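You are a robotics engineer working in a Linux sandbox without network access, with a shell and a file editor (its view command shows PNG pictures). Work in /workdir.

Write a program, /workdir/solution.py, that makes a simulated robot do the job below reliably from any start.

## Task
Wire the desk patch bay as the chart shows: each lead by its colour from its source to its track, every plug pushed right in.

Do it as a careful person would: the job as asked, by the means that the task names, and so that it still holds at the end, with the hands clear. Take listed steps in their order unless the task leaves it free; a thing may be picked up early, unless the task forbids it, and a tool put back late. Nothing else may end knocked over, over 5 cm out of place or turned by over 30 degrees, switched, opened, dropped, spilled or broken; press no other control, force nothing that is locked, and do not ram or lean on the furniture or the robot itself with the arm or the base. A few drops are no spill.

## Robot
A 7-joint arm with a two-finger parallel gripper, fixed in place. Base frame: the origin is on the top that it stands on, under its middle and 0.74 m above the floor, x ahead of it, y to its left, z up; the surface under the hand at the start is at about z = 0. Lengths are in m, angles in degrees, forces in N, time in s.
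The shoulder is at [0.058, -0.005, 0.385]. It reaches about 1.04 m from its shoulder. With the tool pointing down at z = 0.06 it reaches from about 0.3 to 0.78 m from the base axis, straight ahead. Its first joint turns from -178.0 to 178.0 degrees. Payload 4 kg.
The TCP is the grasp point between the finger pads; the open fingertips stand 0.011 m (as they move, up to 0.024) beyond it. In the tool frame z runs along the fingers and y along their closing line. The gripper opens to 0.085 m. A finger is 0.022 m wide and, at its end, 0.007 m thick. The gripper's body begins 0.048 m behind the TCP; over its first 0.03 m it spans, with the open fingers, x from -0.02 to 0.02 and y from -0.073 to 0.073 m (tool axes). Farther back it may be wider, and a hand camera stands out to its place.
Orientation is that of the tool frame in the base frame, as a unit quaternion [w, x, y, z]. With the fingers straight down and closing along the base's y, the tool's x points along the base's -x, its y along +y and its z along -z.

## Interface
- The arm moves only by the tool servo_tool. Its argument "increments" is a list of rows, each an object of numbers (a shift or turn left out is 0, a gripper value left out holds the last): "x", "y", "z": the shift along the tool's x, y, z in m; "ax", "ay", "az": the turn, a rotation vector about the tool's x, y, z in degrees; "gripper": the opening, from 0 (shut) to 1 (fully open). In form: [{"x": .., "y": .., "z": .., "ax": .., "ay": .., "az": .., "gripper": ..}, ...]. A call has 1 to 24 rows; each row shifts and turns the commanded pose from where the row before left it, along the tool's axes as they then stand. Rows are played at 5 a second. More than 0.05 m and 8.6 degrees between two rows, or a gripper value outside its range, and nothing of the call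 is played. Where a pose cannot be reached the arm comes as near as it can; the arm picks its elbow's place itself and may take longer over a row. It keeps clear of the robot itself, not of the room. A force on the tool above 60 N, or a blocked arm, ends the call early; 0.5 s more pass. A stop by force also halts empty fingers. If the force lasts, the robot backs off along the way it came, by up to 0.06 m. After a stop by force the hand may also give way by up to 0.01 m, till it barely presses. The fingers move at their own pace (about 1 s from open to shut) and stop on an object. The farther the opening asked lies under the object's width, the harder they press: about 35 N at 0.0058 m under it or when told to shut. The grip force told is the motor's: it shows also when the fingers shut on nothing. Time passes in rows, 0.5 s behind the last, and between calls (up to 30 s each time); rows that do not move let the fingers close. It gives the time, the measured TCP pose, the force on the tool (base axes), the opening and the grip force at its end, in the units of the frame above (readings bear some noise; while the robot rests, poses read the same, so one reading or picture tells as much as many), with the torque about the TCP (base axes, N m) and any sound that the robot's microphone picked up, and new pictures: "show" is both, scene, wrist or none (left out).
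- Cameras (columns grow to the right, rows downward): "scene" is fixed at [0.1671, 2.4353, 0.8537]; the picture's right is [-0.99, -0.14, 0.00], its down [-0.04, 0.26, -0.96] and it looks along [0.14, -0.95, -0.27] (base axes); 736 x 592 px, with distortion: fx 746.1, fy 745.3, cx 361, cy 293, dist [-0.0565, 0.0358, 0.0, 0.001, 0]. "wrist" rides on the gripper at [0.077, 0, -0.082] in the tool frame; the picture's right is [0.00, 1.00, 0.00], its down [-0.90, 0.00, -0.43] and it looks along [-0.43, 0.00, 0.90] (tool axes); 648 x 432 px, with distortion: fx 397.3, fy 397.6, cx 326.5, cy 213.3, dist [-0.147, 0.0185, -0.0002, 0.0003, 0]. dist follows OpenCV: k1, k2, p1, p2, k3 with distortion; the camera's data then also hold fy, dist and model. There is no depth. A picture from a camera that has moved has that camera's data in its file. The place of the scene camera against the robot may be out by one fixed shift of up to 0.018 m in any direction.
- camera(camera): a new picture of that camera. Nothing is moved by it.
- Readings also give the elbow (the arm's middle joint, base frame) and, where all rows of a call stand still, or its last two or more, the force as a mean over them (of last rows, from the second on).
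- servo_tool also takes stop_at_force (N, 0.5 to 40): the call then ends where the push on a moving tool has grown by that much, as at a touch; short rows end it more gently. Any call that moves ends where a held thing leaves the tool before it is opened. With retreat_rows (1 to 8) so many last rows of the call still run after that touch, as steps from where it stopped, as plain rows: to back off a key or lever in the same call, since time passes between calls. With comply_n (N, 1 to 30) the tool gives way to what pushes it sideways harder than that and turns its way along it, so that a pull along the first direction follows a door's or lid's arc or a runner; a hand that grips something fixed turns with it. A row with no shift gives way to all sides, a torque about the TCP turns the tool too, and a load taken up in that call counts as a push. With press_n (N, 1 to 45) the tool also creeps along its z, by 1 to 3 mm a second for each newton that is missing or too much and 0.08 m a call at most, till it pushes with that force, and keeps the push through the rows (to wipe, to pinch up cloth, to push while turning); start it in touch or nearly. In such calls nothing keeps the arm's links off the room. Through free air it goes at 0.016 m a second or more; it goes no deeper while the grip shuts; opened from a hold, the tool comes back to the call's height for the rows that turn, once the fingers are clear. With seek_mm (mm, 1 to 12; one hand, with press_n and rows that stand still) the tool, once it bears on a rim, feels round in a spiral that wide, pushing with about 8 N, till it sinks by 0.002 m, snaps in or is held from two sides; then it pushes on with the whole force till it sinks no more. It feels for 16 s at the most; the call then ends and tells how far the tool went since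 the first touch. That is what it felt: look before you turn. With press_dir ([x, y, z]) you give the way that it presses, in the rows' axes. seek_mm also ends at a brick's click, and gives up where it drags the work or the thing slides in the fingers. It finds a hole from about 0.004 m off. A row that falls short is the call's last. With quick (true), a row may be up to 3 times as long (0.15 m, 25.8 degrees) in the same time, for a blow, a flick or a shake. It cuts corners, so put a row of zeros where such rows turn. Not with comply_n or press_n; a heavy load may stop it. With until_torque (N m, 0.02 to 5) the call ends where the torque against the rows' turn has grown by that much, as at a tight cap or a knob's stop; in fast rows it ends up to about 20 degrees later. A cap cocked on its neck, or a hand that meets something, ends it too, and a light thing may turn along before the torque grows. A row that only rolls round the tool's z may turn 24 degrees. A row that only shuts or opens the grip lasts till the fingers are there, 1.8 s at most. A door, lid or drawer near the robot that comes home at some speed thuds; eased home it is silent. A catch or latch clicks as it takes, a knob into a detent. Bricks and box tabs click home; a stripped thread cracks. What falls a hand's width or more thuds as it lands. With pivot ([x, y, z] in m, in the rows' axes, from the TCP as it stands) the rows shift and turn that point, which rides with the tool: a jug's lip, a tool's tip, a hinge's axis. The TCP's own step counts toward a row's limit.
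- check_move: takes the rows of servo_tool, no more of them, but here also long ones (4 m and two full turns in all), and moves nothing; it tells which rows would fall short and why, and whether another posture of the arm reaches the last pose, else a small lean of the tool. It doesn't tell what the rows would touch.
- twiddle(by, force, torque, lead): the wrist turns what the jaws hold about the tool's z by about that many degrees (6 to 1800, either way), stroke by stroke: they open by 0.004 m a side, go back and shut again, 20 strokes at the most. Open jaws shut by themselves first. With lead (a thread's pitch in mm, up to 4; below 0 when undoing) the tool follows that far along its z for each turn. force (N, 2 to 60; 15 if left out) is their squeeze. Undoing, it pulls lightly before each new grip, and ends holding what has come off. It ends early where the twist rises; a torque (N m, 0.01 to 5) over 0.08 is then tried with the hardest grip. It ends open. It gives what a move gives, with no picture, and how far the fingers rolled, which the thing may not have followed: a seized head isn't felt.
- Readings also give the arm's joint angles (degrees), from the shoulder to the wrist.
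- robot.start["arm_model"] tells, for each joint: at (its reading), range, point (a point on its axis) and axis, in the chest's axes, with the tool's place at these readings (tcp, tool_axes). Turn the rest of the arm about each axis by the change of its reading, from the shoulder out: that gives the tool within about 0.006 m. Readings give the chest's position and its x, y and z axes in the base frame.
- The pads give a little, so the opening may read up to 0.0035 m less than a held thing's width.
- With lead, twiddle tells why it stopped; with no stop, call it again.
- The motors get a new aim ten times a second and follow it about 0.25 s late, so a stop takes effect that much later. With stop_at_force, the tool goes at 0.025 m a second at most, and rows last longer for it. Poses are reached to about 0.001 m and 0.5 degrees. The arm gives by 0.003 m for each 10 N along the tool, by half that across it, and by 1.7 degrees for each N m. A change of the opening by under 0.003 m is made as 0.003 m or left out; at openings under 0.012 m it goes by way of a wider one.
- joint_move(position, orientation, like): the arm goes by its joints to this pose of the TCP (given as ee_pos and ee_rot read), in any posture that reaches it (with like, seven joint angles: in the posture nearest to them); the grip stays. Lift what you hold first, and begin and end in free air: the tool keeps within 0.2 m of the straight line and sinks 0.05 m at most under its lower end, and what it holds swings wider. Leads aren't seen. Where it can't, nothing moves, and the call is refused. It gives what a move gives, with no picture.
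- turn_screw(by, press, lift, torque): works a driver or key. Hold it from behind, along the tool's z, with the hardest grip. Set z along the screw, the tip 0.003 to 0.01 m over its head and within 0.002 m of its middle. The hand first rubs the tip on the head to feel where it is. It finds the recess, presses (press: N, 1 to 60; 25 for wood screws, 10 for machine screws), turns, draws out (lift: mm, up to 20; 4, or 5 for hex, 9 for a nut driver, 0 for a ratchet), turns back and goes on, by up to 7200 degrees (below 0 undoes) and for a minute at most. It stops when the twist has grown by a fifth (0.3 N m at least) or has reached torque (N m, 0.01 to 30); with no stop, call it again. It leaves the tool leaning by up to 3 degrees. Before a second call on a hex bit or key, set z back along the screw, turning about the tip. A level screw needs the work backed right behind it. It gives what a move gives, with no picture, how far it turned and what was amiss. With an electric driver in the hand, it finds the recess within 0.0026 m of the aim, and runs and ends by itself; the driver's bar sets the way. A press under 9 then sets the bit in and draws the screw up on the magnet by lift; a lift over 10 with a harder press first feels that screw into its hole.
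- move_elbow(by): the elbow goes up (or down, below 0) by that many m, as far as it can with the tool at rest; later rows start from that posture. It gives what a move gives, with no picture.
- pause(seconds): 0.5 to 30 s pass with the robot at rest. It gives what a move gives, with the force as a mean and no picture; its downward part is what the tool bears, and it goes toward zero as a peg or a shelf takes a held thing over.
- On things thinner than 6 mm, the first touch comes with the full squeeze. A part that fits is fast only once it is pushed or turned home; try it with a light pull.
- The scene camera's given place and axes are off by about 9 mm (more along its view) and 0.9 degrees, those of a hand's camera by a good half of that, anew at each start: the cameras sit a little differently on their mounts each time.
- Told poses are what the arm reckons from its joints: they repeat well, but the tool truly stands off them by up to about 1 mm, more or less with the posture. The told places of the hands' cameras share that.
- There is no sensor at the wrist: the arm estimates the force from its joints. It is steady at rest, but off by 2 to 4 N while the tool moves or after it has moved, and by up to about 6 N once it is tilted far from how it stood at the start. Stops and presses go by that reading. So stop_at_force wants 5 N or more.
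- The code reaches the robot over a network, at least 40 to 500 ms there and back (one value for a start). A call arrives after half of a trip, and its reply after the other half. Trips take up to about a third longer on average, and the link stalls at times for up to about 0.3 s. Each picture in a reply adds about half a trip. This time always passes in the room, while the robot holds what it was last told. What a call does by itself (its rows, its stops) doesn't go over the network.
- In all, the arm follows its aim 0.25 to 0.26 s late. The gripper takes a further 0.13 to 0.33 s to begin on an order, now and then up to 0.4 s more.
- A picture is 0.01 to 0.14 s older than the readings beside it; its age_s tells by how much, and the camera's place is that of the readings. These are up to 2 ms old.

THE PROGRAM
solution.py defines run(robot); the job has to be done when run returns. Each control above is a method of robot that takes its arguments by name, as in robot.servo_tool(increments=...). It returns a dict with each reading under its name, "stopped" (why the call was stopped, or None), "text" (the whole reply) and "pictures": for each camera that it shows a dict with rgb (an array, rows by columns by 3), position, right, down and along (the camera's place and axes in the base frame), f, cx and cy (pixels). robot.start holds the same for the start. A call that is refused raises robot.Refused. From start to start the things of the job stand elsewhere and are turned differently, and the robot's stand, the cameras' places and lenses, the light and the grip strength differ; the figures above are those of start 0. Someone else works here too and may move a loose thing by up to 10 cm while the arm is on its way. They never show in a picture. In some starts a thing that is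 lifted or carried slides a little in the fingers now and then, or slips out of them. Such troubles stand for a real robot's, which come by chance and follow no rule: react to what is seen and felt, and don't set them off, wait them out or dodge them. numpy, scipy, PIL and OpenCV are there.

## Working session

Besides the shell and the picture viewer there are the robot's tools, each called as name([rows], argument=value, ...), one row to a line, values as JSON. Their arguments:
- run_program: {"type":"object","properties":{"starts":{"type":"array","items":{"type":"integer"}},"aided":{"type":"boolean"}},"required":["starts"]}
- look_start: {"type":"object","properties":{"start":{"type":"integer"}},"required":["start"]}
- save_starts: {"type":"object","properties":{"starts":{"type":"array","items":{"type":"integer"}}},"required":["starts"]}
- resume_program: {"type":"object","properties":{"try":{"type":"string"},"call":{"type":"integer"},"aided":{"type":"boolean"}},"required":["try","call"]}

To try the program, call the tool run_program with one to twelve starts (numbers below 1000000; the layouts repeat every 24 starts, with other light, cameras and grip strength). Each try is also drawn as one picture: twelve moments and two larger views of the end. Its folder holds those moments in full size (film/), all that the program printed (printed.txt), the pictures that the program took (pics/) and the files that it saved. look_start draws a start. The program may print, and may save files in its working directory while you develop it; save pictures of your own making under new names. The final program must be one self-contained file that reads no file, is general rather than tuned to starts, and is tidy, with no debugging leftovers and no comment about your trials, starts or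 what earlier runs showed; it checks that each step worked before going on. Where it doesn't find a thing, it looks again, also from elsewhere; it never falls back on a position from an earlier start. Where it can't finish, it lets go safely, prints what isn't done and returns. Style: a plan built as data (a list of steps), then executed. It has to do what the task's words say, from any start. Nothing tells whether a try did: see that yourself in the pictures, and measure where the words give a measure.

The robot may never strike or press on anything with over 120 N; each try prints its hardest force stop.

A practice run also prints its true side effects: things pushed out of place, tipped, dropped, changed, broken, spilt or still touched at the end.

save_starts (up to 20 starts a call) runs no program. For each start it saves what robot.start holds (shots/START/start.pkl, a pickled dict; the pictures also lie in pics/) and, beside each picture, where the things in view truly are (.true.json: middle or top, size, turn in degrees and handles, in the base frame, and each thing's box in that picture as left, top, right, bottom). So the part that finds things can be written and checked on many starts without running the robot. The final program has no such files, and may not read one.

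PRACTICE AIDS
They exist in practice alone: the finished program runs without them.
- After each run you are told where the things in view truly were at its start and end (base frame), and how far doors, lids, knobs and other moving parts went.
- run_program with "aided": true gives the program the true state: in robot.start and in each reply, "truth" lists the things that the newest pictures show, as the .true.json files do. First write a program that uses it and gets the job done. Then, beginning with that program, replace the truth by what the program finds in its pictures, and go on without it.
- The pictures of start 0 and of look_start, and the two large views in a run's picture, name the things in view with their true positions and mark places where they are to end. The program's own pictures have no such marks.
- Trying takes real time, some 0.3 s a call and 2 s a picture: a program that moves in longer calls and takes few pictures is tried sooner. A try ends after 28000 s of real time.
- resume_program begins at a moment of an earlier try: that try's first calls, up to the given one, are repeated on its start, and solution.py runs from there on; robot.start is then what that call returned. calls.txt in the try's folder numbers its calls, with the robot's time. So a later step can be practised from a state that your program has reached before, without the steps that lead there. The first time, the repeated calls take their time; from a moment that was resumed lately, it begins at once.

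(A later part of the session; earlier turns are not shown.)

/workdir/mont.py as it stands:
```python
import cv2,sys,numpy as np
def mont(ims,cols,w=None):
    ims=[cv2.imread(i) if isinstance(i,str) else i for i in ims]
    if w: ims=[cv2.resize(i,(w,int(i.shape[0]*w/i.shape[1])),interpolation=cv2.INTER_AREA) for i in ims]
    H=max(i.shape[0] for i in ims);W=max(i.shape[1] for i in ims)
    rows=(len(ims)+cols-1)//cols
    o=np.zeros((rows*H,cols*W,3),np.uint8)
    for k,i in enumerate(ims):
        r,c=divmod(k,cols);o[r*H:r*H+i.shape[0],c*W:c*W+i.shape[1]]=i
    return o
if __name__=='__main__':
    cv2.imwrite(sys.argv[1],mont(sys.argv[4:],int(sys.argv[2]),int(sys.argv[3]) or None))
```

```bash
cd /workdir && cat src/i_job.py; cat t81.py
```

```text
# ---------------------------------------------------------------- the job

SHOULDER = TIP + BARREL - SHAFT
# The fingertips' lowest edge while the hand holds a plug upright, in the tool's frame.
CORNER = np.array([PAD_HALF, 0.0, PAD_END])


class Job:
    def __init__(self, robot):
        self.arm = Arm(robot)
        self.room = Room(self.arm)
        self.views = []
        self.bay = self.sight = self.planner = self.holding = None
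        self.wiring, self.last_seen, self.proud = {}, {}, {}
        self.has_room = set()

    # ---- looking

    def look(self):
        self.views = self.views[-39:] + [self.arm.look()]
        return self.views[-1]

    def look_round(self, target, distance, elevations, count):
        """Pictures of target from several sides."""
        views = []
        for _ in range(count):
            views += filter(None, [self.look_at(target, (distance, distance * 1.2), elevations, views)])
        return views

    def map_table(self, colour):
        """Notes where the table is bare, but for this lead and for what hangs over it."""
        views = [view for view in self.views if view.camera.p[2] > 0.2][-16:]
        self.planner.map_table(views, [colour, *self.room.cords])

    def survey_the_cables(self):
        room, views = self.room, self.look_round(self.bay.out((0.0, -0.04, 0.03)), 0.38, (45, 60, 80), 4)
        room.cords.clear()
        room.tethers.clear()
        for colour in self.wiring:
            if self.plugged(colour):
                (room.tethers if self.plugged(colour) == 1 else room.cords)[colour] = self.sight.cable(views, colour)
        self.planner.known.clear()

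    def look_at(self, target, distances, elevations, unlike=()):
        """A picture of target from another side than those in unlike, or None."""
        mount = self.arm.lens.mount
        sides = [view.camera.p - target for view in unlike]
        poses = [pose for pose in self.room.viewpoints(target, distances, elevations)
                 if all(between((pose @ mount).p - target, side) > 25 for side in sides)]
        if len(sides) > 1:
            poses.sort(key=lambda pose: abs(between((pose @ mount).p - target, np.cross(*sides[-2:])) - 90) < 18)
        for pose in poses[:12:3]:
            if self.room.travel(pose):
                return self.look()
        return None

    def find_the_bay(self):
        arm, foot = self.arm, flat(self.arm.joints.shoulder)
        arm.open_to(OPEN)
        first = bearing(arm.pose.p - foot) / 2
        for reach, swing in itertools.product((0.33, 0.5, 0.2), (0, 35, -35, 70, -70)):
            way = heading(first + swing)
            if self.room.travel(arm.aimed(foot + way * 0.4 + UP * 0.62, foot + way * reach, way)):
                self.bay = find_bay(self.look())
                if self.bay:
                    return
        raise Halted("the patch bay was not found")

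    def read_the_chart(self):
        self.look_at(self.bay.p, (0.5,), (70, 85), self.views[-1:])
        self.bay = facing_front(calibrate(self.arm.lens, self.views, self.bay)[0], self.views)
        tried = []
        for flip in (0, 0, 0, 180, 180, 180):
            bay = Pose(self.bay.p, turn(UP, flip) @ self.bay.R)
            target, mount = bay.out((0.0, 0.3, 0.12)), self.arm.lens.mount
            poses = [pose for pose in self.room.viewpoints(target, (0.45, 0.55), (50, 65))
                     if between(flat(target - (pose @ mount).p), bay.R[:, 1]) < 50 and pose.p[2] > 0.35
                     and abs(pose.R[:, 1] @ bay.R[:, 0]) > 0.75
                     and all(pose.angle_to(other) > 20 for other in tried)]
            if not any(self.room.travel(pose) for pose in poses[:4]):
                continue
            tried.append(self.arm.pose)
            found = find_chart(self.look(), bay)
            grey = table_grey(self.views, bay)
            self.wiring = found and read_chart(self.views[-1], found[1], grey)
            if self.wiring:
                self.bay = bay
                self.room.solids.update(chart_solids(found[0]))
                self.room.add_bay(bay)
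                self.sight = Sight(bay, self.room, grey)
                return
        raise Halted("the chart could not be read")

    def measure_the_bay(self):
        """Takes close pictures with the hand turned and tilted, to fix the sockets and the camera."""
        arm, views = self.arm, []
        poses = self.room.viewpoints(self.bay.p, (0.26,), (50, 65, 85))
        while poses and len(views) < 6:
            apart = [min([pose.angle_to(view.tool) for view in views] + [70]) for pose in poses]
            pose = poses.pop(int(np.argmax(np.array(apart) - 0.15 * np.arange(len(poses)))))
            if self.room.travel(pose):
                views.append(self.look())
        self.bay, count = calibrate(arm.lens, views, self.bay)
        if count < 24:
            raise Halted("too few sockets were seen")
        self.room.add_bay(self.bay)
        self.sight.bay = self.bay
        self.planner = Planner(self.room, self.sight)

    def look_over_table(self):
        places = ((-0.33, -0.1), (0.0, -0.2), (0.33, -0.05))
        views = [self.look_at(self.planner.spot(x, y), (0.55,), (55, 70, 85)) for x, y in places]
        return list(filter(None, views))

    def survey_the_table(self):
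        views = self.look_over_table()
        for colour in self.wiring:
            plugs = self.sight.plugs(views, colour, self.is_loose)
            if plugs:
                self.last_seen[colour] = np.mean([plug.middle for plug in plugs[:2]], 0)

    def ends(self, colour):
        """A lead's two sockets, the one that is nearer to the robot first."""
        return tuple(sorted(zip((TRACK, SOURCE), self.wiring[colour]), key=self.planner.nearness, reverse=True))

    def order(self):
        """The leads from the far end of the bay on, so that the arm need not reach over any."""
        return sorted(self.wiring, key=lambda colour: self.planner.nearness(self.ends(colour)[0]))

    def plugged(self, colour):
        return sum(socket in self.room.pegs for socket in self.ends(colour))

    def is_loose(self, place):
        """Whether a plug there would be a loose one on the table or the bay."""
        x, y, _ = self.bay.into(place)
        return abs(x) < 0.75 and -0.45 < y < 0.35 and all(
            np.linalg.norm(points[2] - place) > 0.018 for points in self.room.pegs.values())

    def find(self, colour):
        """The loose plugs of a colour that two close pictures agree on; searches if need be."""
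        places = [self.last_seen[colour]] if colour in self.last_seen else []
        sweep = [self.bay.out((x, y, -BAY_HEIGHT)) for y in (-0.15, 0.1) for x in (0.0, -0.35, 0.35)]
        while places or sweep:
            if not places:
                view = self.look_at(sweep.pop(0), (0.5,), (55, 70, 85))
                places = [plug.middle for plug in self.sight.plugs([view], colour, self.is_loose)] if view else []
                continue
            place, views = places.pop(0), []
            for _ in range(4):
                views += filter(None, [self.look_at(place, (0.3, 0.36), (45, 60, 75, 88), views)])
                plugs = self.sight.plugs(views, colour, self.is_loose) if views else []
                sure = [plug for plug in plugs if sum(self.sight.shows(view, colour, plug) for view in views) > 1][:2]
                if plugs:
                    place = self.last_seen[colour] = np.mean([plug.at(-0.03) for plug in sure or plugs[:2]], 0)
                if len(sure) >= (1 if len(views) > 2 else 2 - self.plugged(colour)):
                    return sure, views
                if len(views) > 1 and not plugs:
                    break
        raise Halted(f"no loose {colour} plug was found")

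    def trace(self, colour, plugs, views):
        """The cable from each plug on; adds pictures to the views until they show most of it."""
        middle = np.mean([plug.at(-0.08) for plug in plugs], 0)
        for last in (False, False, True):
            strands = [self.sight.strand(views, colour, plug) for plug in plugs]
            if last or np.mean([piece.score > 1.5 for strand in strands for piece in strand]) > 0.8:
                return strands
            views += filter(None, [self.look_at(middle, (0.38, 0.44), (55, 70, 85), views[-2:])])

    # ---- handling

    def take(self, colour, grip, views, then=()):
        """Closes in on a grip by eye and pinches there; None if the arm can't get there."""
        arm = self.arm
        if not self.room.travel(grip.before, [grip.pose, *then]):
            return None
        self.planner.shunned.append(grip)
        grip = self.checked(colour, grip, views)
        if grip is None:
            raise Halted(f"the {colour} lead is not where it was")
        arm.move([grip.pose + grip.side * 0.016], step=0.015)
        grip = self.checked(colour, grip, self.views[-1:]) or grip
        free = arm.force
        arm.move([grip.pose + grip.side * 0.012, grip.pose], step=0.006)
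        arm.move([grip.pose])
        if arm.force[2] - free[2] > 12:
            raise Halted("the fingers came down on something")
        arm.open_to(0.0)
        if not (-0.0037 if grip.reach else -0.0015) < arm.gap - 2 * grip.radius < 0.002:
            raise Halted(f"the fingers shut to {arm.gap * 1000:.1f} mm")
        self.planner.shunned.pop()
        grip.held = grip.plug.moved(arm.pose.inverse())
        self.holding = colour, grip
        return grip

    def checked(self, colour, grip, views):
        """The grip as a new picture from close by corrects it; None if that doesn't show the lead."""
        view = self.look()
        if grip.reach:
            across = grip.plug.middle + np.outer(np.arange(-0.009, 0.0091, 0.001), grip.pose.R[:, 1])
            if self.sight.read(view, colour, across)[:, 0].max() > 0.4:
                return grip
        else:
            for others in (views, []):
                plug = self.sight.settle([*others, view, view], colour, grip.plug.skewed(-grip.skew))
                if self.sight.shows(view, colour, plug):
                    return grip.fitted(plug)
        return None

    def measure_held(self, doubt, known=None):
        """Looks how the plug lies between the pads; it is expected as last seen, or as known."""
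        colour, grip = self.holding
        view = self.look()
        if self.arm.gap < PLUG_RADIUS:
            raise Halted(f"the {colour} plug has slipped out")
        grip.held = in_hand(view, known or grip.held, doubt)
        return grip.held

    def let_go(self):
        """Opens the fingers and draws the hand back and up."""
        arm, self.holding = self.arm, None
        arm.open_to(RELEASE)
        arm.shift(-0.03 * arm.pose.R[:, 2], 0.015)
        arm.shift(UP * 0.06 - 0.04 * arm.pose.R[:, 2], 0.025)
        arm.open_to(OPEN)

    def pick_up(self, colour, views, choices):
        """Lifts a lead by the first of the (grip, path) choices that the arm can do; returns that grip."""
        routed = [(grip, self.room.onward(grip, path)) for grip, path in choices]
        for grip, then in [choice for choice in routed if choice[1]] + [(g, [g.lifted]) for g, _ in routed[:2]]:
            if self.take(colour, grip, views, then):
                self.arm.move([self.holding[1].lifted], step=0.02)
                return grip
        return None

    def fetch(self, colour, aside=None):
        """Takes a lead any way it can, and lays it where a plug can be gripped for its socket."""
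        self.look_over_table()
        plugs, views = self.find(colour)
        strands = self.trace(colour, plugs, views)
        self.map_table(colour)
        grips = self.planner.any_grips(plugs, strands, views)
        for grip in grips[:2] + grips[2:20:5]:
            lanes = self.planner.lanes(grip, aside)
            if self.pick_up(colour, views, [(grip, lane) for lane in lanes[:4]]):
                return self.lay_down(colour, grip, lanes)
        raise Halted(f"the {colour} lead can't be reached")

    def lay_down(self, colour, grip, lanes):
        for lane in lanes[:8]:
            if self.room.travel(lane[0], lane[1:], DANGLE):
                self.arm.servo([{}] * 8)
                self.arm.move(lane[1:], step=0.015)
                self.last_seen[colour] = flat(lane[0 if grip.reach else -1].p)
                return self.let_go()
        raise Halted(f"there is no way to a free place for the {colour} lead")

    def lay_back(self, colour, paths):
        """Lays the held plug of a lead whose other one is plugged in down at its rest."""
        for path in paths[:20]:
            if self.arm.can_follow(path):
                self.arm.move(path, step=0.02, angle=6)
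                self.planner.tried_rests.append(path[-1].p)
                self.last_seen[colour] = flat(path[-1].p)
                return self.let_go()
        raise Halted(f"there is no way back to the {colour} plug's rest")

    def put_down(self):
        """Frees the hand after a step that did not work; a held lead is laid down first."""
        arm = self.arm
        if self.holding and self.arm.servo([{}])["finger_gap"] > CABLE_RADIUS / 2:
            colour, grip = self.holding
            try:
                if self.plugged(colour):
                    return self.lay_back(colour, self.planner.returns(arm.pose, grip, self.ends(colour)))
                self.map_table(colour)
                return self.lay_down(colour, grip, self.planner.lanes(grip))
            except Halted:
                arm.shift(UP * min(0.07 - arm.pose.p[2], 0.0), 0.02, stop_at_force=8)
        self.let_go()

    def recover(self):
        """Gets ready for another try after a step that did not work."""
        for action in (self.put_down, self.survey_the_cables)[:1 + bool(self.room.pegs)]:
            with contextlib.suppress(Halted, self.arm.robot.Refused):
                action()

    def make_room(self, colour):
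        """Moves other leads off the place where this one's second plug is to wait."""
        ends, planner = self.ends(colour), self.planner
        curl = planner.curls(ends)[0]
        rests = planner.first_choices(ends, curl, planner.usual_entries(ends[0], 40))
        spare = min(rests)[1] in SPARE_WAYS
        view = self.look_at(planner.spot(0.3, 0.05) if spare else planner.spot(-0.05, -0.2), (0.5,), (65, 85))
        others = [other for other in self.wiring if view and other != colour and not self.plugged(other)]
        choices = []
        for cost, degrees, _ in rests:
            patch = planner.patch(ends[0], curl, degrees)
            litter = [other for other in others if self.sight.read(view, other, patch)[..., 0].mean() > 0.006]
            choices.append((cost + 2 * len(litter), litter, degrees))
        _, litter, degrees = min(choices)
        for other in litter:
            self.fetch(other, planner.rest(ends[0], curl, degrees).middle)
        self.has_room.add(colour)

    def first_end(self, colour):
        """Puts one of a lead's plugs into the nearer socket, and lays the other one down in front."""
< truncated lines 309-329 >
...[0], [*path[1:], path[-1] + UP * -0.04], DANGLE):
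                    self.arm.servo([{}] * 12)
                    self.measure_held(2.0)
                    self.last_seen[colour] = rest.middle
                    self.arm.move(path[1:], step=0.015, angle=6)
                    return self.insert(ends[0], facing)
            raise Halted(f"there is no way to the {colour} lead's first socket")
        raise Halted(f"the {colour} plugs can't be gripped")

    def second_end(self, colour):
        """Takes a lead's other plug over to its socket, by way of a better place if it lies awkwardly."""
        ends = self.ends(colour)
        for slack in (8, 14, 50):
            (plug, *_), views = self.find(colour)
            plans = self.planner.to_second(plug, views, ends)
            limit = min(self.planner.rest_costs(ends).values()) + slack
            if self.carry_over(colour, [plan for plan in plans if plan[0] < limit], views):
                return
            if self.planner.tried_rests and self.roll_over(colour, plug, views):
                return
            if not self.straighten(colour, plug, views):
                if self.carry_over(colour, plans, views):
                    return
                break
        raise Halted(f"the second {colour} plug can't be gripped")

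    def carry_over(self, colour, plans, views):
        """Puts a lead's second plug in by the first of the plans that the arm can do."""
        for _, planned, facing, path in plans:
            if self.take(colour, planned, views, [*path, path[-1] + UP * -0.04]):
                self.cross(colour, planned, facing, path)
                return True
        return False

    def roll_over(self, colour, plug, views):
        """Puts in a second plug that springs away when it is let go: the grip is slanted without opening it."""
        rolls = self.planner.rolls(plug, views, self.ends(colour))
        for steep, roll, (_, planned, facing, path) in itertools.islice(rolls, 4):
            grip = self.take(colour, steep, views, [*roll, *path])
            if grip:
                self.arm.move(roll[:-4], step=0.02, angle=6)
                free = self.arm.force
                self.arm.move(roll[-4:], step=0.005, angle=5)
                self.push((14, 22), free)
                grip.held, grip.angle = planned.held, planned.angle
                self.cross(colour, planned, facing, path)
                return True
        return False

    def cross(self, colour, planned, facing, path):
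        """Carries the held second plug to its socket, on a path that is fitted to how it is held, and puts it in."""
        arm, ends = self.arm, self.ends(colour)
        arm.move(path[:1], step=0.015)
        held = self.measure_held(4.0)
        final = self.planner.refaced(ends[1], held, facing)
        others = (path for _, path in self.planner.crossings(planned, ends, facing))
        for path in itertools.chain([path], others) if final is not None else ():
            change = upright(planned.held, facing, UP).inverse() @ upright(held, final, UP)
            path = path[1:-4] + [pose @ change for pose in path[-4:]]
            if arm.joints.track(arm.angles, [arm.pose, *path, path[-1] + UP * -0.04]):
                arm.move(path, step=0.02, angle=6)
                return self.insert(ends[1], final)
        self.planner.tried_entries.append((ends[1], facing))
        raise Halted(f"there is no way to the {colour} lead's second socket")

    def straighten(self, colour, plug, views):
        """Takes a lead's second plug, or the cable near it, any way it can and lays it at a rest."""
        grips = self.planner.any_grips([plug], self.trace(colour, [plug], views), views, tethered=True)
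        for grip in grips[:4] + grips[4:100:6]:
            paths = self.planner.returns(grip.pose, grip, self.ends(colour))
            paths = [path for path in paths[:4] + paths[4:16:3]
                     if self.arm.joints.manage([grip.before, grip.pose, *path])]
            if paths and self.take(colour, grip, views, paths[0]):
                self.lay_back(colour, paths)
                return True
        return False

    def press(self, force, **options):
        """Pushes straight down with a force."""
        down = (-UP @ self.arm.pose.R).tolist()
        self.arm.servo([{}] * 10, press_n=min(force, 45.0), press_dir=down, **options)

    def push(self, forces, free):
        """Pushes down harder and harder, giving way sideways in between; the height that it got to."""
        for force in forces:
            self.arm.shift(flat(self.arm.force - free) / 3000)
            self.press(force + free[2])
        height = self.arm.pose.p[2]
        self.ease_off(free)
        return height

    def ease_off(self, free):
        for _ in range(5):
            load = self.arm.force - free
            if load[2] < 4:
                return
            self.arm.shift(load / 2500)

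    def aim(self, socket, facing, known, doubt):
        """Brings the held plug's tip over a socket, by pictures of both; returns the socket's mouth.

        Where the pictures keep differing a little, it goes by the mean of the last two.
        """
        arm, grip = self.arm, self.holding[1]
        for slack, last in ((3, False), (3, False), (4, False), (8, True)):
            before, held = grip.held, self.measure_held(doubt, known)
            mouth, view = self.bay.out(SOCKETS[socket]), self.views[-1]
            pixel = ring_centre(view, self.bay, SOCKETS[socket], 0.003)
            if pixel is not None:
                ray = unit(view.rays(pixel))
                mouth = view.camera.p + ray * ((mouth - view.camera.p) @ ray)
            hover = upright(held, facing, mouth + UP * HOVER)
            settled = max(1000 * np.linalg.norm(hover.p - arm.pose.p), hover.angle_to(arm.pose)) < slack
            if last:
                grip.held = Plug((before.middle + held.middle) / 2, before.way + held.way)
            arm.move([upright(grip.held, facing, mouth + UP * HOVER)], step=0.006, angle=4)
            if settled:
                return mouth
        raise Halted("the plug can't be made out between the fingers")

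    def clear_socket(self, socket, facing, known, doubt):
        """Aims at a socket, and pushes cables off it by a circle with the plug's tip; returns its mouth."""
        mouth = self.aim(socket, facing, known, doubt)
        for radius in (0.0105, 0.018) if self.room.pegs else ():
            low = upright(self.holding[1].held, facing, mouth + UP * 0.0015)
            circle = [low + way * radius for way in heading(bearing(facing) + np.arange(0.0, 400.0, 30.0))]
            self.arm.move([low, *circle, low + UP * (HOVER - 0.0015)], step=0.006)
            mouth = self.aim(socket, facing, known, doubt)
            if not self.sight.littered(self.views[-1], [*self.room.cords, *self.room.tethers], mouth):
                break
        return mouth

    def enter(self, facing, mouth):
        """Pushes the held plug into a socket, feeling for it if need be; the height that it got to, or None."""
        arm, held = self.arm, self.holding[1].held
        entry = upright(held, facing, mouth + UP * 0.003)
        arm.move([entry], step=0.006)
        arm.move([entry])
        free = arm.force
        arm.shift(UP * -0.012, 0.003, stop_at_force=6)
        if arm.pose.p[2] > entry.p[2] - 0.009:
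            self.press(10, seek_mm=5)
        if arm.pose.p[2] < entry.p[2] - 0.009:
            height = self.push((14, 23), free)
            now = in_hand(self.look(), held, 2.0) if height > entry.p[2] - 0.018 else held
            if max(map(np.linalg.norm, (flat(arm.pose.p - entry.p), now.at(TIP) - held.at(TIP)))) < 0.011:
                return height
        self.ease_off(free)
        arm.move([arm.pose + UP * (entry.p[2] - arm.pose.p[2]), entry + UP * (HOVER - 0.003)], step=0.006)
        return None

    def insert(self, socket, facing):
        """Puts the held plug in. Its tip hardly shows against the bay, so the look before counts most."""
        colour, grip = self.holding
        known = grip.held
        self.planner.tried_entries.append((socket, facing))
        for approach, doubt in ((self.clear_socket, 1.0), (self.aim, 3.0), (self.aim, 0.5)):
            mouth = approach(socket, facing, known, doubt)
            height = self.enter(facing, mouth)
            if height is not None:
                break
        else:
            raise Halted(f"the {colour} plug did not find its socket")
        self.holding = None
        self.room.pegs[socket] = mouth + PEG
        self.proud[socket] = upright(grip.held, facing, mouth - UP * SHAFT)
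        self.planner.tried_rests.clear()
        self.push_home(colour, socket, height - self.proud[socket].p[2] - 0.001)

    def push_home(self, colour, socket, least=0.0):
        """Pushes a standing plug down by its shoulder, until it is seen or felt to be home.

        least is how far it stands out at the least, by the height at which the last push ended.
        """
        arm, mouth, R = self.arm, self.room.pegs[socket][0], self.proud[socket].R
        foot = Pose(mouth - R @ CORNER, R)
        arm.open_to(RELEASE)
        for count, force in enumerate((29, 33, 42, 44, None)):
            proud = self.sight.stands_proud(self.look(), colour, mouth)
            if proud is None:
                proud = self.feel(socket, foot) or 0.002 * (count < 3)
            if count and proud < 0.001 and (least < 0.001 or count > 2):
                del self.proud[socket]
                self.let_go()
                return self.survey_the_cables()
            if force is None:
                raise Halted(f"the {colour} plug did not go home")
            if count and abs(proud - 2 * CABLE_RADIUS) < 0.0018:
                self.comb(foot)
            self.pinch_over(foot, max(proud, least + 0.002 * (least > 0.001)) + 0.001)
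            least = self.push((0.6 * force, force), arm.force) - foot.p[2] - SHOULDER - 0.006
            arm.open_to(RELEASE)

    def pinch_over(self, foot, proud):
        """Shuts the fingers just over the shoulder of a plug that stands so far out of its socket."""
        above = foot + UP * (SHOULDER + proud + 0.002)
        self.arm.move([self.arm.pose + UP * 0.005, above], step=0.01)
        self.arm.move([above])
        return self.arm.open_to(0.0)["finger_gap"]

    def feel(self, socket, foot):
        """How far a plug stands out of its socket, roughly, by where the fingers find its boot."""
        for proud in (0.0, 0.005, 0.011, 0.017, 0.022):
            gap = self.pinch_over(foot, proud)
            self.arm.open_to(RELEASE)
            if gap < 0.004 and not proud:
                del self.room.pegs[socket], self.proud[socket]
                raise Halted("the socket is empty")
            if gap < 0.0105:
                break
        return proud

    def comb(self, foot):
        """Scrapes the fingertips away from a plug's foot, to draw out a cable from under its collar."""
        arm, ahead = self.arm, unit(flat(foot.R[:, 2]))
        for way, gap in ((ahead, RELEASE), (-ahead, RELEASE), (ahead / 5, 0.04)):
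            arm.open_to(0.017)
            arm.move([foot + (UP * 0.01 - way * 0.004)], step=0.01)
            arm.shift(UP * -0.0095, 0.003, stop_at_force=6)
            arm.shift(way * 0.024, 0.004, stop_at_force=18)
            arm.open_to(gap)
            arm.shift(UP * 0.012)
        arm.open_to(RELEASE)

    def mend(self, colour):
        """Goes back to the plugs of a lead that stand proud, and pushes them home."""
        for socket in self.unseated(colour):
            pose = self.proud[socket] + UP * 0.005
            way_in = [pose + (UP * 0.06 - 0.07 * pose.R[:, 2]), pose + -0.03 * pose.R[:, 2], pose]
            if not any(self.room.travel(way_in[0] + UP * rise, way_in) for rise in (0.0, 0.06, 0.12)):
                raise Halted(f"there is no way to the {colour} plug")
            self.arm.open_to(RELEASE)
            self.arm.move(way_in, step=0.01)
            self.push_home(colour, socket)

    def unseated(self, colour):
        return [socket for socket in self.ends(colour) if socket in self.proud]


# ---------------------------------------------------------------- the plan

# A step is tried while it is ready and not yet done, so many times at the most.
Step = namedtuple("Step", "title action done ready tries", defaults=(lambda: True, 2))
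ROUNDS = 3
# The robot's time in seconds after which nothing is tried any more.
PATIENCE = 6000.0


def preparation(job):
    return [Step("find the patch bay", job.find_the_bay, lambda: job.bay),
            Step("read the chart", job.read_the_chart, lambda: job.wiring, lambda: job.bay),
            Step("measure the sockets", job.measure_the_bay, lambda: job.planner, lambda: job.wiring),
            Step("look over the leads", job.survey_the_table, lambda: job.last_seen, lambda: job.planner)]


def lead_steps(job, colour):
    def has(count):
        return lambda: job.plugged(colour) >= count

    mend = Step(f"push the {colour} plugs home", partial(job.mend, colour), lambda: not job.unseated(colour))
    return [Step(f"make room for the {colour} lead", partial(job.make_room, colour), lambda: colour in job.has_room
                 or job.plugged(colour)),
            Step(f"put in the first {colour} plug", partial(job.first_end, colour), has(1), tries=5),
            mend,
            Step(f"put in the second {colour} plug", partial(job.second_end, colour), has(2), has(1), 6),
            mend]


def execute(job, plan):
    """Goes through the steps of a plan; returns those that are left undone, with the reason if there is one."""
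    reasons = {}
    for step in plan * ROUNDS:
        for _ in range(step.tries):
            if step.done() or not step.ready() or job.arm.time > PATIENCE:
                break
            try:
                step.action()
            except (Halted, job.arm.robot.Refused) as error:
                reasons[step.title] = f": {error}"
                print(f"Setback: {step.title}: {error}")
                job.recover()
    return {step.title: reasons.get(step.title, "") for step in plan if not step.done()}


def run(robot):
    job = Job(robot)
    undone = execute(job, preparation(job))
    if job.planner:
        undone = execute(job, [step for colour in job.order() for step in lead_steps(job, colour)])
    for title, reason in undone.items():
        print(f"Not done: {title}{reason}")
from dev import *
d=lastof(61,'057');arm,V,room,sight,pl=world(d)
k0=Plug([-0.0016,-0.0009,0.0211],[0.76,0.01,0.65])
for doubt,re in ((1.,0),(1.,1),(3.,0),(3.,1)):
    known=k0;o=[]
    for k in range(71,75):
        h=in_hand(V[k],known,doubt)
        if re and np.linalg.norm(h.at(TIP)-known.at(TIP))>.006: known=h
        o.append('%s %s %.2f'%(np.round(h.at(TIP)*1000),round(float(between(h.way,UP))),h.score))
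    print(doubt,re,' | '.join(o))
```

```bash
cd /workdir && cat dev.py | head -80; ls; timeout 200 python3 t81.py
```

```text
from core import *
import pickle,glob,os,time
from mont import mont
np.set_printoptions(precision=4,suppress=True,linewidth=170)
def lastrun(k=-1): return sorted(glob.glob('/workdir/runs/*/'))[k]
def startof(d): return int(d.rstrip('/').split('start')[-1].split('_')[0])
def load(d,err=None):
    n=startof(d);s=pickle.load(open(f'/workdir/shots/{n if os.path.exists(f"/workdir/shots/{n}") else n%24}/start.pkl','rb'))
    class R: start=s
    arm=Arm(R);V=[]
    for x in pickle.load(open(d+'views.pkl','rb')):
        v=View.__new__(View);v.lens=arm.lens;v.told=Pose(*x['told']);v.tool=Pose(*x['tool']);v.gap=x['gap'];v.image=x['rgb'] if 'rgb' in x else cv2.imdecode(np.frombuffer(x['png'],np.uint8),1);v.grey=v.rgb.mean(2);v.layers={};V.append(v)
    return arm,V
def tri(vs,px):
    A=np.zeros((3,3));b=np.zeros(3)
    for v,p in zip(vs,px):
        r=unit(v.rays(np.array(p,float)));M=np.eye(3)-np.outer(r,r);A+=M;b+=M@v.camera.p
    return np.linalg.solve(A,b)
def bgr(v): return v.rgb[...,::-1].astype(np.uint8).copy()
def world(d,first=3):
    """rebuilds calibration, sight, planner from a run's views"""
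    arm,V=load(d)
    import re
    L=open(d+'log.txt').read()
    idx=lambda name:int(re.search(r'view (\d+)',L[L.index('> '+name):]).group(1))
    a,b=idx('measure_the_bay'),idx('survey_the_table')
    fr=[f for f in map(find_bay,V[:a]) if f][0]
    fr=facing_front(calibrate(arm.lens,V[:a],fr)[0],V[:a])
    ch=find_chart(V[a-1],fr)
    if not ch or not read_chart(V[a-1],ch[1],table_grey(V[:a],fr)): fr=Pose(fr.p,turn(UP,180)@fr.R);ch=find_chart(V[a-1],fr);print('flipped',d)
    grey=table_grey(V[:a],fr)
    fr,n=calibrate(arm.lens,V[a:b],fr)
    room=Room(arm);room.solids.update(chart_solids(ch[0]));room.add_bay(fr)
    sight=Sight(fr,room,grey);room.front=-fr.R[:,1]
    return arm,V,room,sight,Planner(room,sight)
def lastof(s,pre=''): return sorted(glob.glob(f'/workdir/runs/{pre}*_start{s}/'))[-1]
def state(d,n):
    arm,V,room,sight,pl=world(d)
    S=pickle.load(open(d+'state%d.pkl'%n,'rb'))
    arm.pose=Pose(*S['pose']);arm.gap=S['gap'];arm.angles=S['angles'];room.pegs.update(S['pegs']);room.tethers=S['tethers'];room.cords=S['cords'];pl.taken=S['taken']
    return arm,V[:S['nviews']],room,sight,pl,S
def layout(s):
    b,c,e=pickle.load(open('/workdir/lay24.pkl','rb'))[s]
    class R: start=pickle.load(open(f'/workdir/shots/{s}/start.pkl','rb'))
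    arm=Arm(R);arm.lens.error=Pose(*e);arm.gap=OPEN;room=Room(arm);room.solids.update(chart_solids(Pose(*c)));room.add_bay(Pose(*b))
    sight=Sight(Pose(*b),room,np.ones(3,np.float32));pl=Planner(room,sight);pl.taken=np.zeros((300,300),bool)
    W={'red':[2,0],'orange':[3,5],'yellow':[0,1],'green':[4,2],'blue':[1,3],'white':[5,4]}
    E=sorted((tuple(sorted(zip((TRACK,SOURCE),w),key=pl.nearness,reverse=True)) for w in W.values()),key=lambda e:pl.nearness(e[0]))
    return arm,room,sight,pl,E
def name(pl,e): return 'TS'[e[0]]+str(e[1] if pl.side>0 else 5-e[1])
import json
def fromfiles(run,s):
    """arm, views by call number, room, sight, planner from a run without trace"""
    d=f'/workdir/runs/{run}_start{s}/pics/';st=pickle.load(open(f'/workdir/shots/{s%24}/start.pkl','rb'))
    class R: start=st
    arm=Arm(R)
    j=json.load(open(d+'000_wrist.json'));j['rgb']=np.zeros((432,648,3));told=arm.lens.told_mount;arm.lens=Lens(j,arm.pose);arm.lens.told_mount=told
    def view(n,gap=OPEN):
        j=json.load(open(d+'%03d_wrist.json'%n));j['rgb']=cv2.imread(d+'%03d_wrist.png'%n)[...,::-1]
        return View(arm.lens,j,Lens.told(j)@told.inverse(),gap)
    ns=sorted(int(os.path.basename(f).split('_')[0]) for f in glob.glob(d+'*_wrist.png'))[1:]
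    V=[view(n) for n in ns[:12]]
    fr=[f for f in map(find_bay,V[:3]) if f][0];fr=facing_front(calibrate(arm.lens,V[:2],fr)[0],V[:2])
    for a in range(2,6):
        ch=find_chart(V[a],fr)
        if ch: break
    grey=table_grey(V[:a+1],fr);fr,n=calibrate(arm.lens,V[a+1:a+7],fr)
    room=Room(arm);room.solids.update(chart_solids(ch[0]));room.add_bay(fr);sight=Sight(fr,room,grey)
    return arm,view,ns,room,sight,Planner(room,sight)
def drawplug(im,v,p,k,col=(0,255,0)):
    ac=unit(np.cross(p.way,p.middle-v.camera.p))
    for a,b,r in ((-BARREL,TIP-SHAFT,PLUG_RADIUS),(TIP-SHAFT,TIP,SHAFT_RADIUS)):
        cv2.polylines(im,[np.int32(v.pixels(np.array([p.at(a)+ac*r,p.at(b)+ac*r,p.at(b)-ac*r,p.at(a)-ac*r]))*k)],True,col,1)
__pycache__
build.sh
core.py
core_old.py
dev.py
e1.py
e10.py
e11.py
e12.py
e2.py
e20.py
e3.py
e30.py
e31.py
e32.py
e33.py
e4.py
e5.py
e6.py
e7.py
e8.py
e9.py
ed.py
ev.sh
exp0.py
exp1.py
exp2.py
exp3.py
exp4.py
exp5.py
exp6.py
exp7.py
exp8.py
exp_base.py
fin.py
final_v11.py
final_v12.py
grid.pkl
held57.pkl
kin0.py
lay.py
lay24.pkl
layouts.pkl
lays.pkl
lg.sh
lib0.py
mk24.py
mkres.py
mont.py
o1.txt
o2.txt
old
p1.py
p10.py
p11.py
p12.py
p13.py
p14.py
p15.py
p16.py
p17.py
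p18.py
p19.py
p2.py
p20.py
p21.py
p22.py
p23.py
p24.py
p25.py
p26.py
p27.py
p28.py
p29.py
p3.py
p30.py
p31.py
p32.py
p33.py
p34.py
p35.py
p36.py
p37.py
p38.py
p39.py
p4.py
p40.py
p5.py
p6.py
p7.py
p8.py
p9.py
pics
pin.py
proud.pkl
pv.py
res_data.py
rod
rr.py
rs.py
rs2.py
rs3.py
rs4.py
runs
seq.py
seqs.pkl
shots
solution.py
src
src_v1
src_v10
src_v11
src_v12
src_v2
src_v3
src_v4
src_v5
src_v6
src_v7
src_v8
src_v9
start0
sv.py
t1.py
t10.py
t11.py
t12.py
t13.py
t14.py
t15.py
t16.py
t17.py
t18.py
t19.py
t2.py
t20.py
t21.py
t22.py
t23.py
t24.py
t25.py
t26.py
t27.py
t28.py
t29.py
t3.py
t30.py
t31.py
t32.py
t33.py
t34.py
t35.py
t36.py
t37.py
t38.py
t39.py
t4.py
t40.py
t41.py
t42.py
t43.py
t44.py
t45.py
t46.py
t47.py
t48.py
t49.py
t5.py
t50.py
t51.py
t52.py
t53.py
t54.py
t55.py
t56.py
t57.py
t58.py
t59.py
t6.py
t60.py
t60.txt
t61.py
t62.py
t63.py
t64.py
t65.py
t66.py
t67.py
t68.py
t69.py
t7.py
t70.py
t71.py
t72.py
t73.py
t74.py
t75.py
t76.py
t77.py
t78.py
t79.py
t8.py
t80.py
t81.py
t82.py
t83.py
t84.py
t85.py
t86.py
t87.py
t88.py
t89.py
t9.py
t90.py
t91.py
t92.py
trace.py
tw.py
v
1.0 0 [17. -1. 64.] 28 2.67 | [16. -1. 66.] 25 2.56 | [37. -0. 58.] 47 2.84 | [16. -0. 65.] 26 3.06
1.0 1 [17. -1. 64.] 28 2.67 | [ 5. -1. 72.] 12 3.16 | [ 6. -1. 72.] 12 4.19 | [ 6. -1. 71.] 13 4.35
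3.0 0 [14. -1. 67.] 25 3.42 | [29.  0. 56.] 47 3.20 | [42. -0. 51.] 55 3.33 | [16. -0. 66.] 27 3.51
3.0 1 [14. -1. 67.] 25 3.42 | [ 6. -1. 70.] 12 3.62 | [ 6. -1. 70.] 12 4.25 | [ 6. -1. 71.] 13 4.32
```

```bash
cd /workdir && sed -n 305,335p src/i_job.py; cat build.sh; cat trace.py | head -80
```

```text
        self.has_room.add(colour)

    def first_end(self, colour):
        """Puts one of a lead's plugs into the nearer socket, and lays the other one down in front."""
        ends, planner = self.ends(colour), self.planner
        for attempt in range(4):
            plugs, views = self.find(colour)
            strands = self.trace(colour, plugs, views)
            self.map_table(colour)
            curls, plans = planner.curls(ends), []
            for plug, strand in zip(plugs, strands):
                curl = planner.curl(strand)
                if curl in curls or attempt > 2:
                    curl = curl if curl in curls else curls[0]
                    plans += [(grip.cost + plan[0] + ((grip.angle - 38) / 12) ** 2, curl, grip, plan[3])
                              for grip in planner.plug_grips(plug, views)[:6] if grip.cost < 5 + 3 * attempt
                              for plan in planner.to_first(ends, curl, grip.angle)]
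            plans.sort(key=lambda plan: plan[0])
            taken = self.pick_up(colour, views, [plan[2:] for plan in plans[:4]])
            if not taken:
                self.fetch(colour)
                continue
            curl = next(plan[1] for plan in plans if plan[2] is taken)
            for _, rest, facing, path in planner.to_first(ends, curl, None, self.measure_held(4.0), 16):
                if self.room.travel(path[0], [*path[1:], path[-1] + UP * -0.04], DANGLE):
                    self.arm.servo([{}] * 12)
                    self.measure_held(2.0)
                    self.last_seen[colour] = rest.middle
                    self.arm.move(path[1:], step=0.015, angle=6)
                    return self.insert(ends[0], facing)
            raise Halted(f"there is no way to the {colour} lead's first socket")
#!/bin/bash
# usage: build.sh [extra files]  -> solution.py
cat src/[a-y]_*.py > core.py
cat core.py "$@" > solution.py
python3 -m py_compile solution.py

# ---- development tracing
import pickle,time,traceback,functools
LOG=open('log.txt','w')
np.set_printoptions(precision=4,suppress=True,linewidth=170)
STATE={'t':0,'calls':0,'truth':[]}
def log(*a): print('%6.1f #%d'%(STATE['t'],STATE['calls']),*a,file=LOG,flush=True)
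VIEWS=[]
def short(x):
    if isinstance(x,Plug): return 'Plug(%s %s %.2f)'%(np.round(x.middle,4),np.round(x.way,2),x.score)
    if isinstance(x,Grip): return 'Grip(%s a%d%s c%.1f %s s%d)'%('cable%d'%(x.reach*100) if x.reach else '',x.angle,'f'*x.flip,x.cost,short(x.plug),x.skew)
    if isinstance(x,Pose): return 'Pose(%s z%s)'%(np.round(x.p,3),np.round(x.R[:,2],2))
    if isinstance(x,View): return 'V%d'%x.number
    if isinstance(x,(list,tuple)): return '['+', '.join(short(y) for y in x[:3])+(' ..%d'%len(x) if len(x)>3 else '')+']'
    if isinstance(x,np.ndarray): return str(np.round(x,3))
    if isinstance(x,float): return '%.4g'%x
    return str(x)[:80]
def hook(cls,name,after=None,before=True):
    f=getattr(cls,name)
    @functools.wraps(f)
    def g(self,*a,**k):
        if before: log('>',name,*map(short,a),k or '')
        t=time.process_time()
        try: r=f(self,*a,**k)
        except Halted as e:
            if not hasattr(e,'told'):
                e.told=1;log('!',name,e);dump()
            raise
        if after: after(self,r,a,time.process_time()-t)
        return r
    setattr(cls,name,g)
def pdir(t):
    s=np.sin(np.radians(t['tilt']));return heading(np.float64(t['yaw']-90))*s-UP*np.cos(np.radians(t['tilt']))
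def err(p,colour):
    T=[t for t in STATE['truth'] if t['name']==colour+' plug']
    if not T: return ''
    t=min(T,key=lambda t:np.linalg.norm(p.at(.012)-t['centre']))
    return 'err %s tilt %d/%d'%(np.round((p.at(.012)-t['centre'])*1000,1),between(p.way,-UP),t['tilt'])
def dump():
    j=STATE.get('job')
    if not j or not j.planner: return
    h=j.holding
    pickle.dump(dict(pose=(j.arm.pose.p,j.arm.pose.R),gap=j.arm.gap,angles=j.arm.angles,pegs=j.room.pegs,cords=j.room.cords,tethers=j.room.tethers,taken=j.planner.taken,nviews=len(VIEWS),wiring=j.wiring,
        holding=h and (h[0],h[1].held.middle,h[1].held.way)),open('state%d.pkl'%STATE['calls'],'wb'))
_init=Job.__init__
def __init(s,r): _init(s,r);STATE['job']=s
Job.__init__=__init
class Spy:
    def __init__(s,r): s.r=r;s.Refused=r.Refused;s.start=r.start
    def __getattr__(s,n):
        f=getattr(s.r,n)
        def g(**k):
            STATE['calls']+=1
            try: r=f(**k)
            except s.Refused as e: log('REFUSED',n,str(e)[:300]);raise
            STATE['t']=r.get('time_s',STATE['t']);STATE['reply']=r
            if r.get('truth'): STATE['truth']=r['truth']
            if r.get('stopped'): log('STOP',r['stopped'][:70],r['ee_pos'],r['wrist_force'])
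            if r.get('sound'): log('SOUND',r['sound'])
            if n=='check_move' and 'every row is in reach' not in r['text']: log('check:',r['text'][:110].replace('\n',' '))
            if n=='joint_move': log('joint_move',r['joint angles'])
            return r
        return g
def _look(self,v,a,t): v.number=len(VIEWS);VIEWS.append(dict(told=(v.told.p,v.told.R),tool=(v.tool.p,v.tool.R),gap=v.gap,truth=[t for t in STATE['truth'] if 'plug' in t['name'] or 'lead' in t['name']],png=cv2.imencode('.png',v.image)[1].tobytes()));log('view',len(VIEWS)-1,np.round(v.camera.p,2))
hook(Arm,'look',_look,False)
for n in ('first_end','second_end','fetch','take','insert','find_the_bay','read_the_chart','survey_the_table','put_down','straighten','make_room','mend','comb'): hook(Job,n)
hook(Job,'measure_the_bay',lambda s,r,a,t:log('bay',s.bay.p,bearing(s.bay.R[:,0]),s.arm.lens.mount.p,s.wiring))
hook(Job,'press',lambda s,r,a,t:log('pressed',a,s.arm.pose.p,s.arm.force,s.arm.gap),False)
hook(Job,'checked',lambda s,r,a,t:log('checked',r and short(r.plug),err(r.plug,a[0]) if r and r.radius>.004 else ''),False)
hook(Sight,'plugs',lambda s,r,a,t:log('plugs',a[1],[short(p)+err(p,a[1]) for p in r]),False)
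HELD=[]
def _held(s,r,a,t):
    c=s.holding[0];w=r.moved(s.arm.pose);log('in hand',short(r),s.arm.gap,err(w,c))
    HELD.append((len(VIEWS)-1,c,r.middle,r.way,[t for t in STATE['truth'] if t['name']==c+' plug']))
hook(Job,'measure_held',_held,False)
def mir(s,v): return v@s.bay.R*[s.planner.side,1,1]
def _found(s,r,a,t):
    o=[]
    for p in r[0]:
        c=mir(s,p.middle-flat(s.bay.p));o.append('(%.3f %.3f %.3f h%d)'%(*c,bearing(mir(s,p.way))%360))
```

```bash
cd /workdir && cat seq.py; grep -l seqs.pkl t*.py; ls -la seqs.pkl; cat $(grep -l seqs.pkl t*.py | tail -1); grep -n "class Grip" -A45 src/h_plan.py
```

```text
import sys,json,os,numpy as np
run,s,a,b=sys.argv[1],sys.argv[2],int(sys.argv[3]),int(sys.argv[4])
d=f'runs/{run}_start{s}/';out=[]
for l in open(d+'calls.txt'):
    n,t,_,name=l.split()[:4];n=int(n)
    if not a<=n<=b: continue
    f=d+'pics/%03d_wrist.json'%n
    if os.path.exists(f):
        j=json.load(open(f));p=np.array(j['position']);al=np.array(j['along'])
        out.append(f"\n{n} t={t} PIC cam={np.round(p,2)} along={np.round(al,2)} ")
    else: out.append({'servo_tool':'s','check_move':'c','move_elbow':'E'}.get(name,name))
print(''.join(out))
t82.py
-rw-r--r-- 1 agent agent 264876942 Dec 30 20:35 seqs.pkl
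from dev import *
import core
S=pickle.load(open('seqs.pkl','rb'))
def pdir(t):
    s=np.sin(np.radians(t['tilt']));return heading(np.float64(t['yaw']-90))*s-UP*np.cos(np.radians(t['tilt']))
def mkview(it):
    v=View.__new__(View);L=Lens.__new__(Lens);L.focal,c,L.dist=it['lens'];L.centre=c-[220,110];L.size=np.array(it['crop'].shape[1::-1]);L.error=Pose(np.zeros(3),np.eye(3))
    v.lens=L;v.told=Pose(*it['cam']);v.tool=Pose(*it['tool']);v.gap=.013;v.image=it['crop'];v.grey=v.rgb.mean(2);v.layers={};return v
def truth(it):
    tool=Pose(*it['tool']);c=tool.out(it['mid']+it['way']*.012)
    T=[t for t in it['truth'] if np.linalg.norm(c-t['centre'])<.012]
    if not T: return None
    w=pdir(T[0]);return Plug(np.array(T[0]['centre'])-w*.012,w).moved(tool.inverse())
ang=lambda w:np.degrees(np.arctan2(w[0],w[2]))
def tiperr(p,t):
    n=np.cross(t.way,[0,1.,0]);return 1000*(p.at(TIP)-t.at(TIP))@n
if __name__=='__main__':
    n=0;E=[];F=[]
    for i,s in enumerate(S):
        hov=[it for it in s['items'] if it['hover']]
        if not hov: continue
        row=[];flag=False
        for it in s['items']:
            t=truth(it);p=Plug(it['mid'],it['way'])
            row.append('%s%.0f/%s'%('h'*it['hover']+'*'*it['after'],ang(p.way),'?' if t is None else '%.0f(%.0f)'%(ang(t.way),tiperr(p,t))))
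            if t is not None and not it['after']:
                (E if it['hover'] else F).append((ang(p.way)-ang(t.way),tiperr(p,t)));flag|=it['hover'] and abs(tiperr(p,t))>3.5
        A=[ang(it['way']) for it in s['items'] if not it['after']]
        if flag or np.ptp(A)>6: print(i,s['run'],s['items'][0]['colour'],'a%d'%s['angle'],*row,'seek',s['seek'],s['end'])
        n+=1
    for X in (F,E): X=np.abs(X);print(len(X),np.percentile(X,[50,90,99],axis=0).T)
    print(n)
31:class Grip:
32-    """A tool pose that pinches a plug or a piece of cable, and what it costs."""
33-
34-    def __init__(self, plug, side, angle, bite, flip=False, reach=0.0):
35-        """The hand comes from `side`, at `angle` to the plug, and reaches `bite` past its axis.
36-
37-        A piece of cable is given as a plug too, with how far along the cable it is as `reach`.
38-        """
39-        sin, cos = np.sin(np.radians(angle)), np.cos(np.radians(angle))
40-        R = axes(plug.way * cos - side * sin, plug.way * sin + side * cos)
41-        corner = np.array([-PAD_HALF * np.sign(cos), 0.0, PAD_END])
42-        p = plug.at(-0.005 * np.sign(cos)) - side * bite - R @ corner
43-        self.pose = Pose(p, R * [-1, -1, 1] if flip else R)
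44-        self.plug, self.side, self.angle, self.bite, self.flip = plug, side, angle, bite, flip
45-        self.held = plug.moved(self.pose.inverse())
46-        self.reach, self.radius = reach, CABLE_RADIUS if reach else PLUG_RADIUS
47-        self.cost, self.skew, self.to_plugs = 0.0, 0, None
48-
49-    @property
50-    def before(self):
51-        return self.pose + (self.side * 0.04 - self.pose.R[:, 2] * 0.03)
52-
53-    @property
54-    def lifted(self):
55-        return self.pose + UP * 0.06
56-
57-    @property
58-    def drop_height(self):
59-        """How high the held thing's middle is let go, with all of it just over the table."""
60-        return max(self.radius, self.bite) + 0.003 + TIP * abs(self.plug.way[2])
61-
62-    def fitted(self, plug):
63-        """The same grip for a corrected plug."""
64-        plug = plug.skewed(self.skew)
65-        side = UP if plug.middle[2] < 0.014 else self.side
66-        side = unit(side - plug.way * (side @ plug.way))
67-        bite = self.bite + plug_bite(plug.middle[2]) - plug_bite(self.plug.middle[2])
68-        grip = Grip(plug, side, self.angle, bite, self.flip)
69-        grip.skew = self.skew
70-        return grip
71-
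72-
73-def held_at(angle):
74-    """A plug in the tool's frame, as a grip at this angle takes it off the table."""
75-    return Grip(Plug(UP, heading(0.0)), UP, angle, plug_bite(PLUG_RADIUS)).held
76-
```

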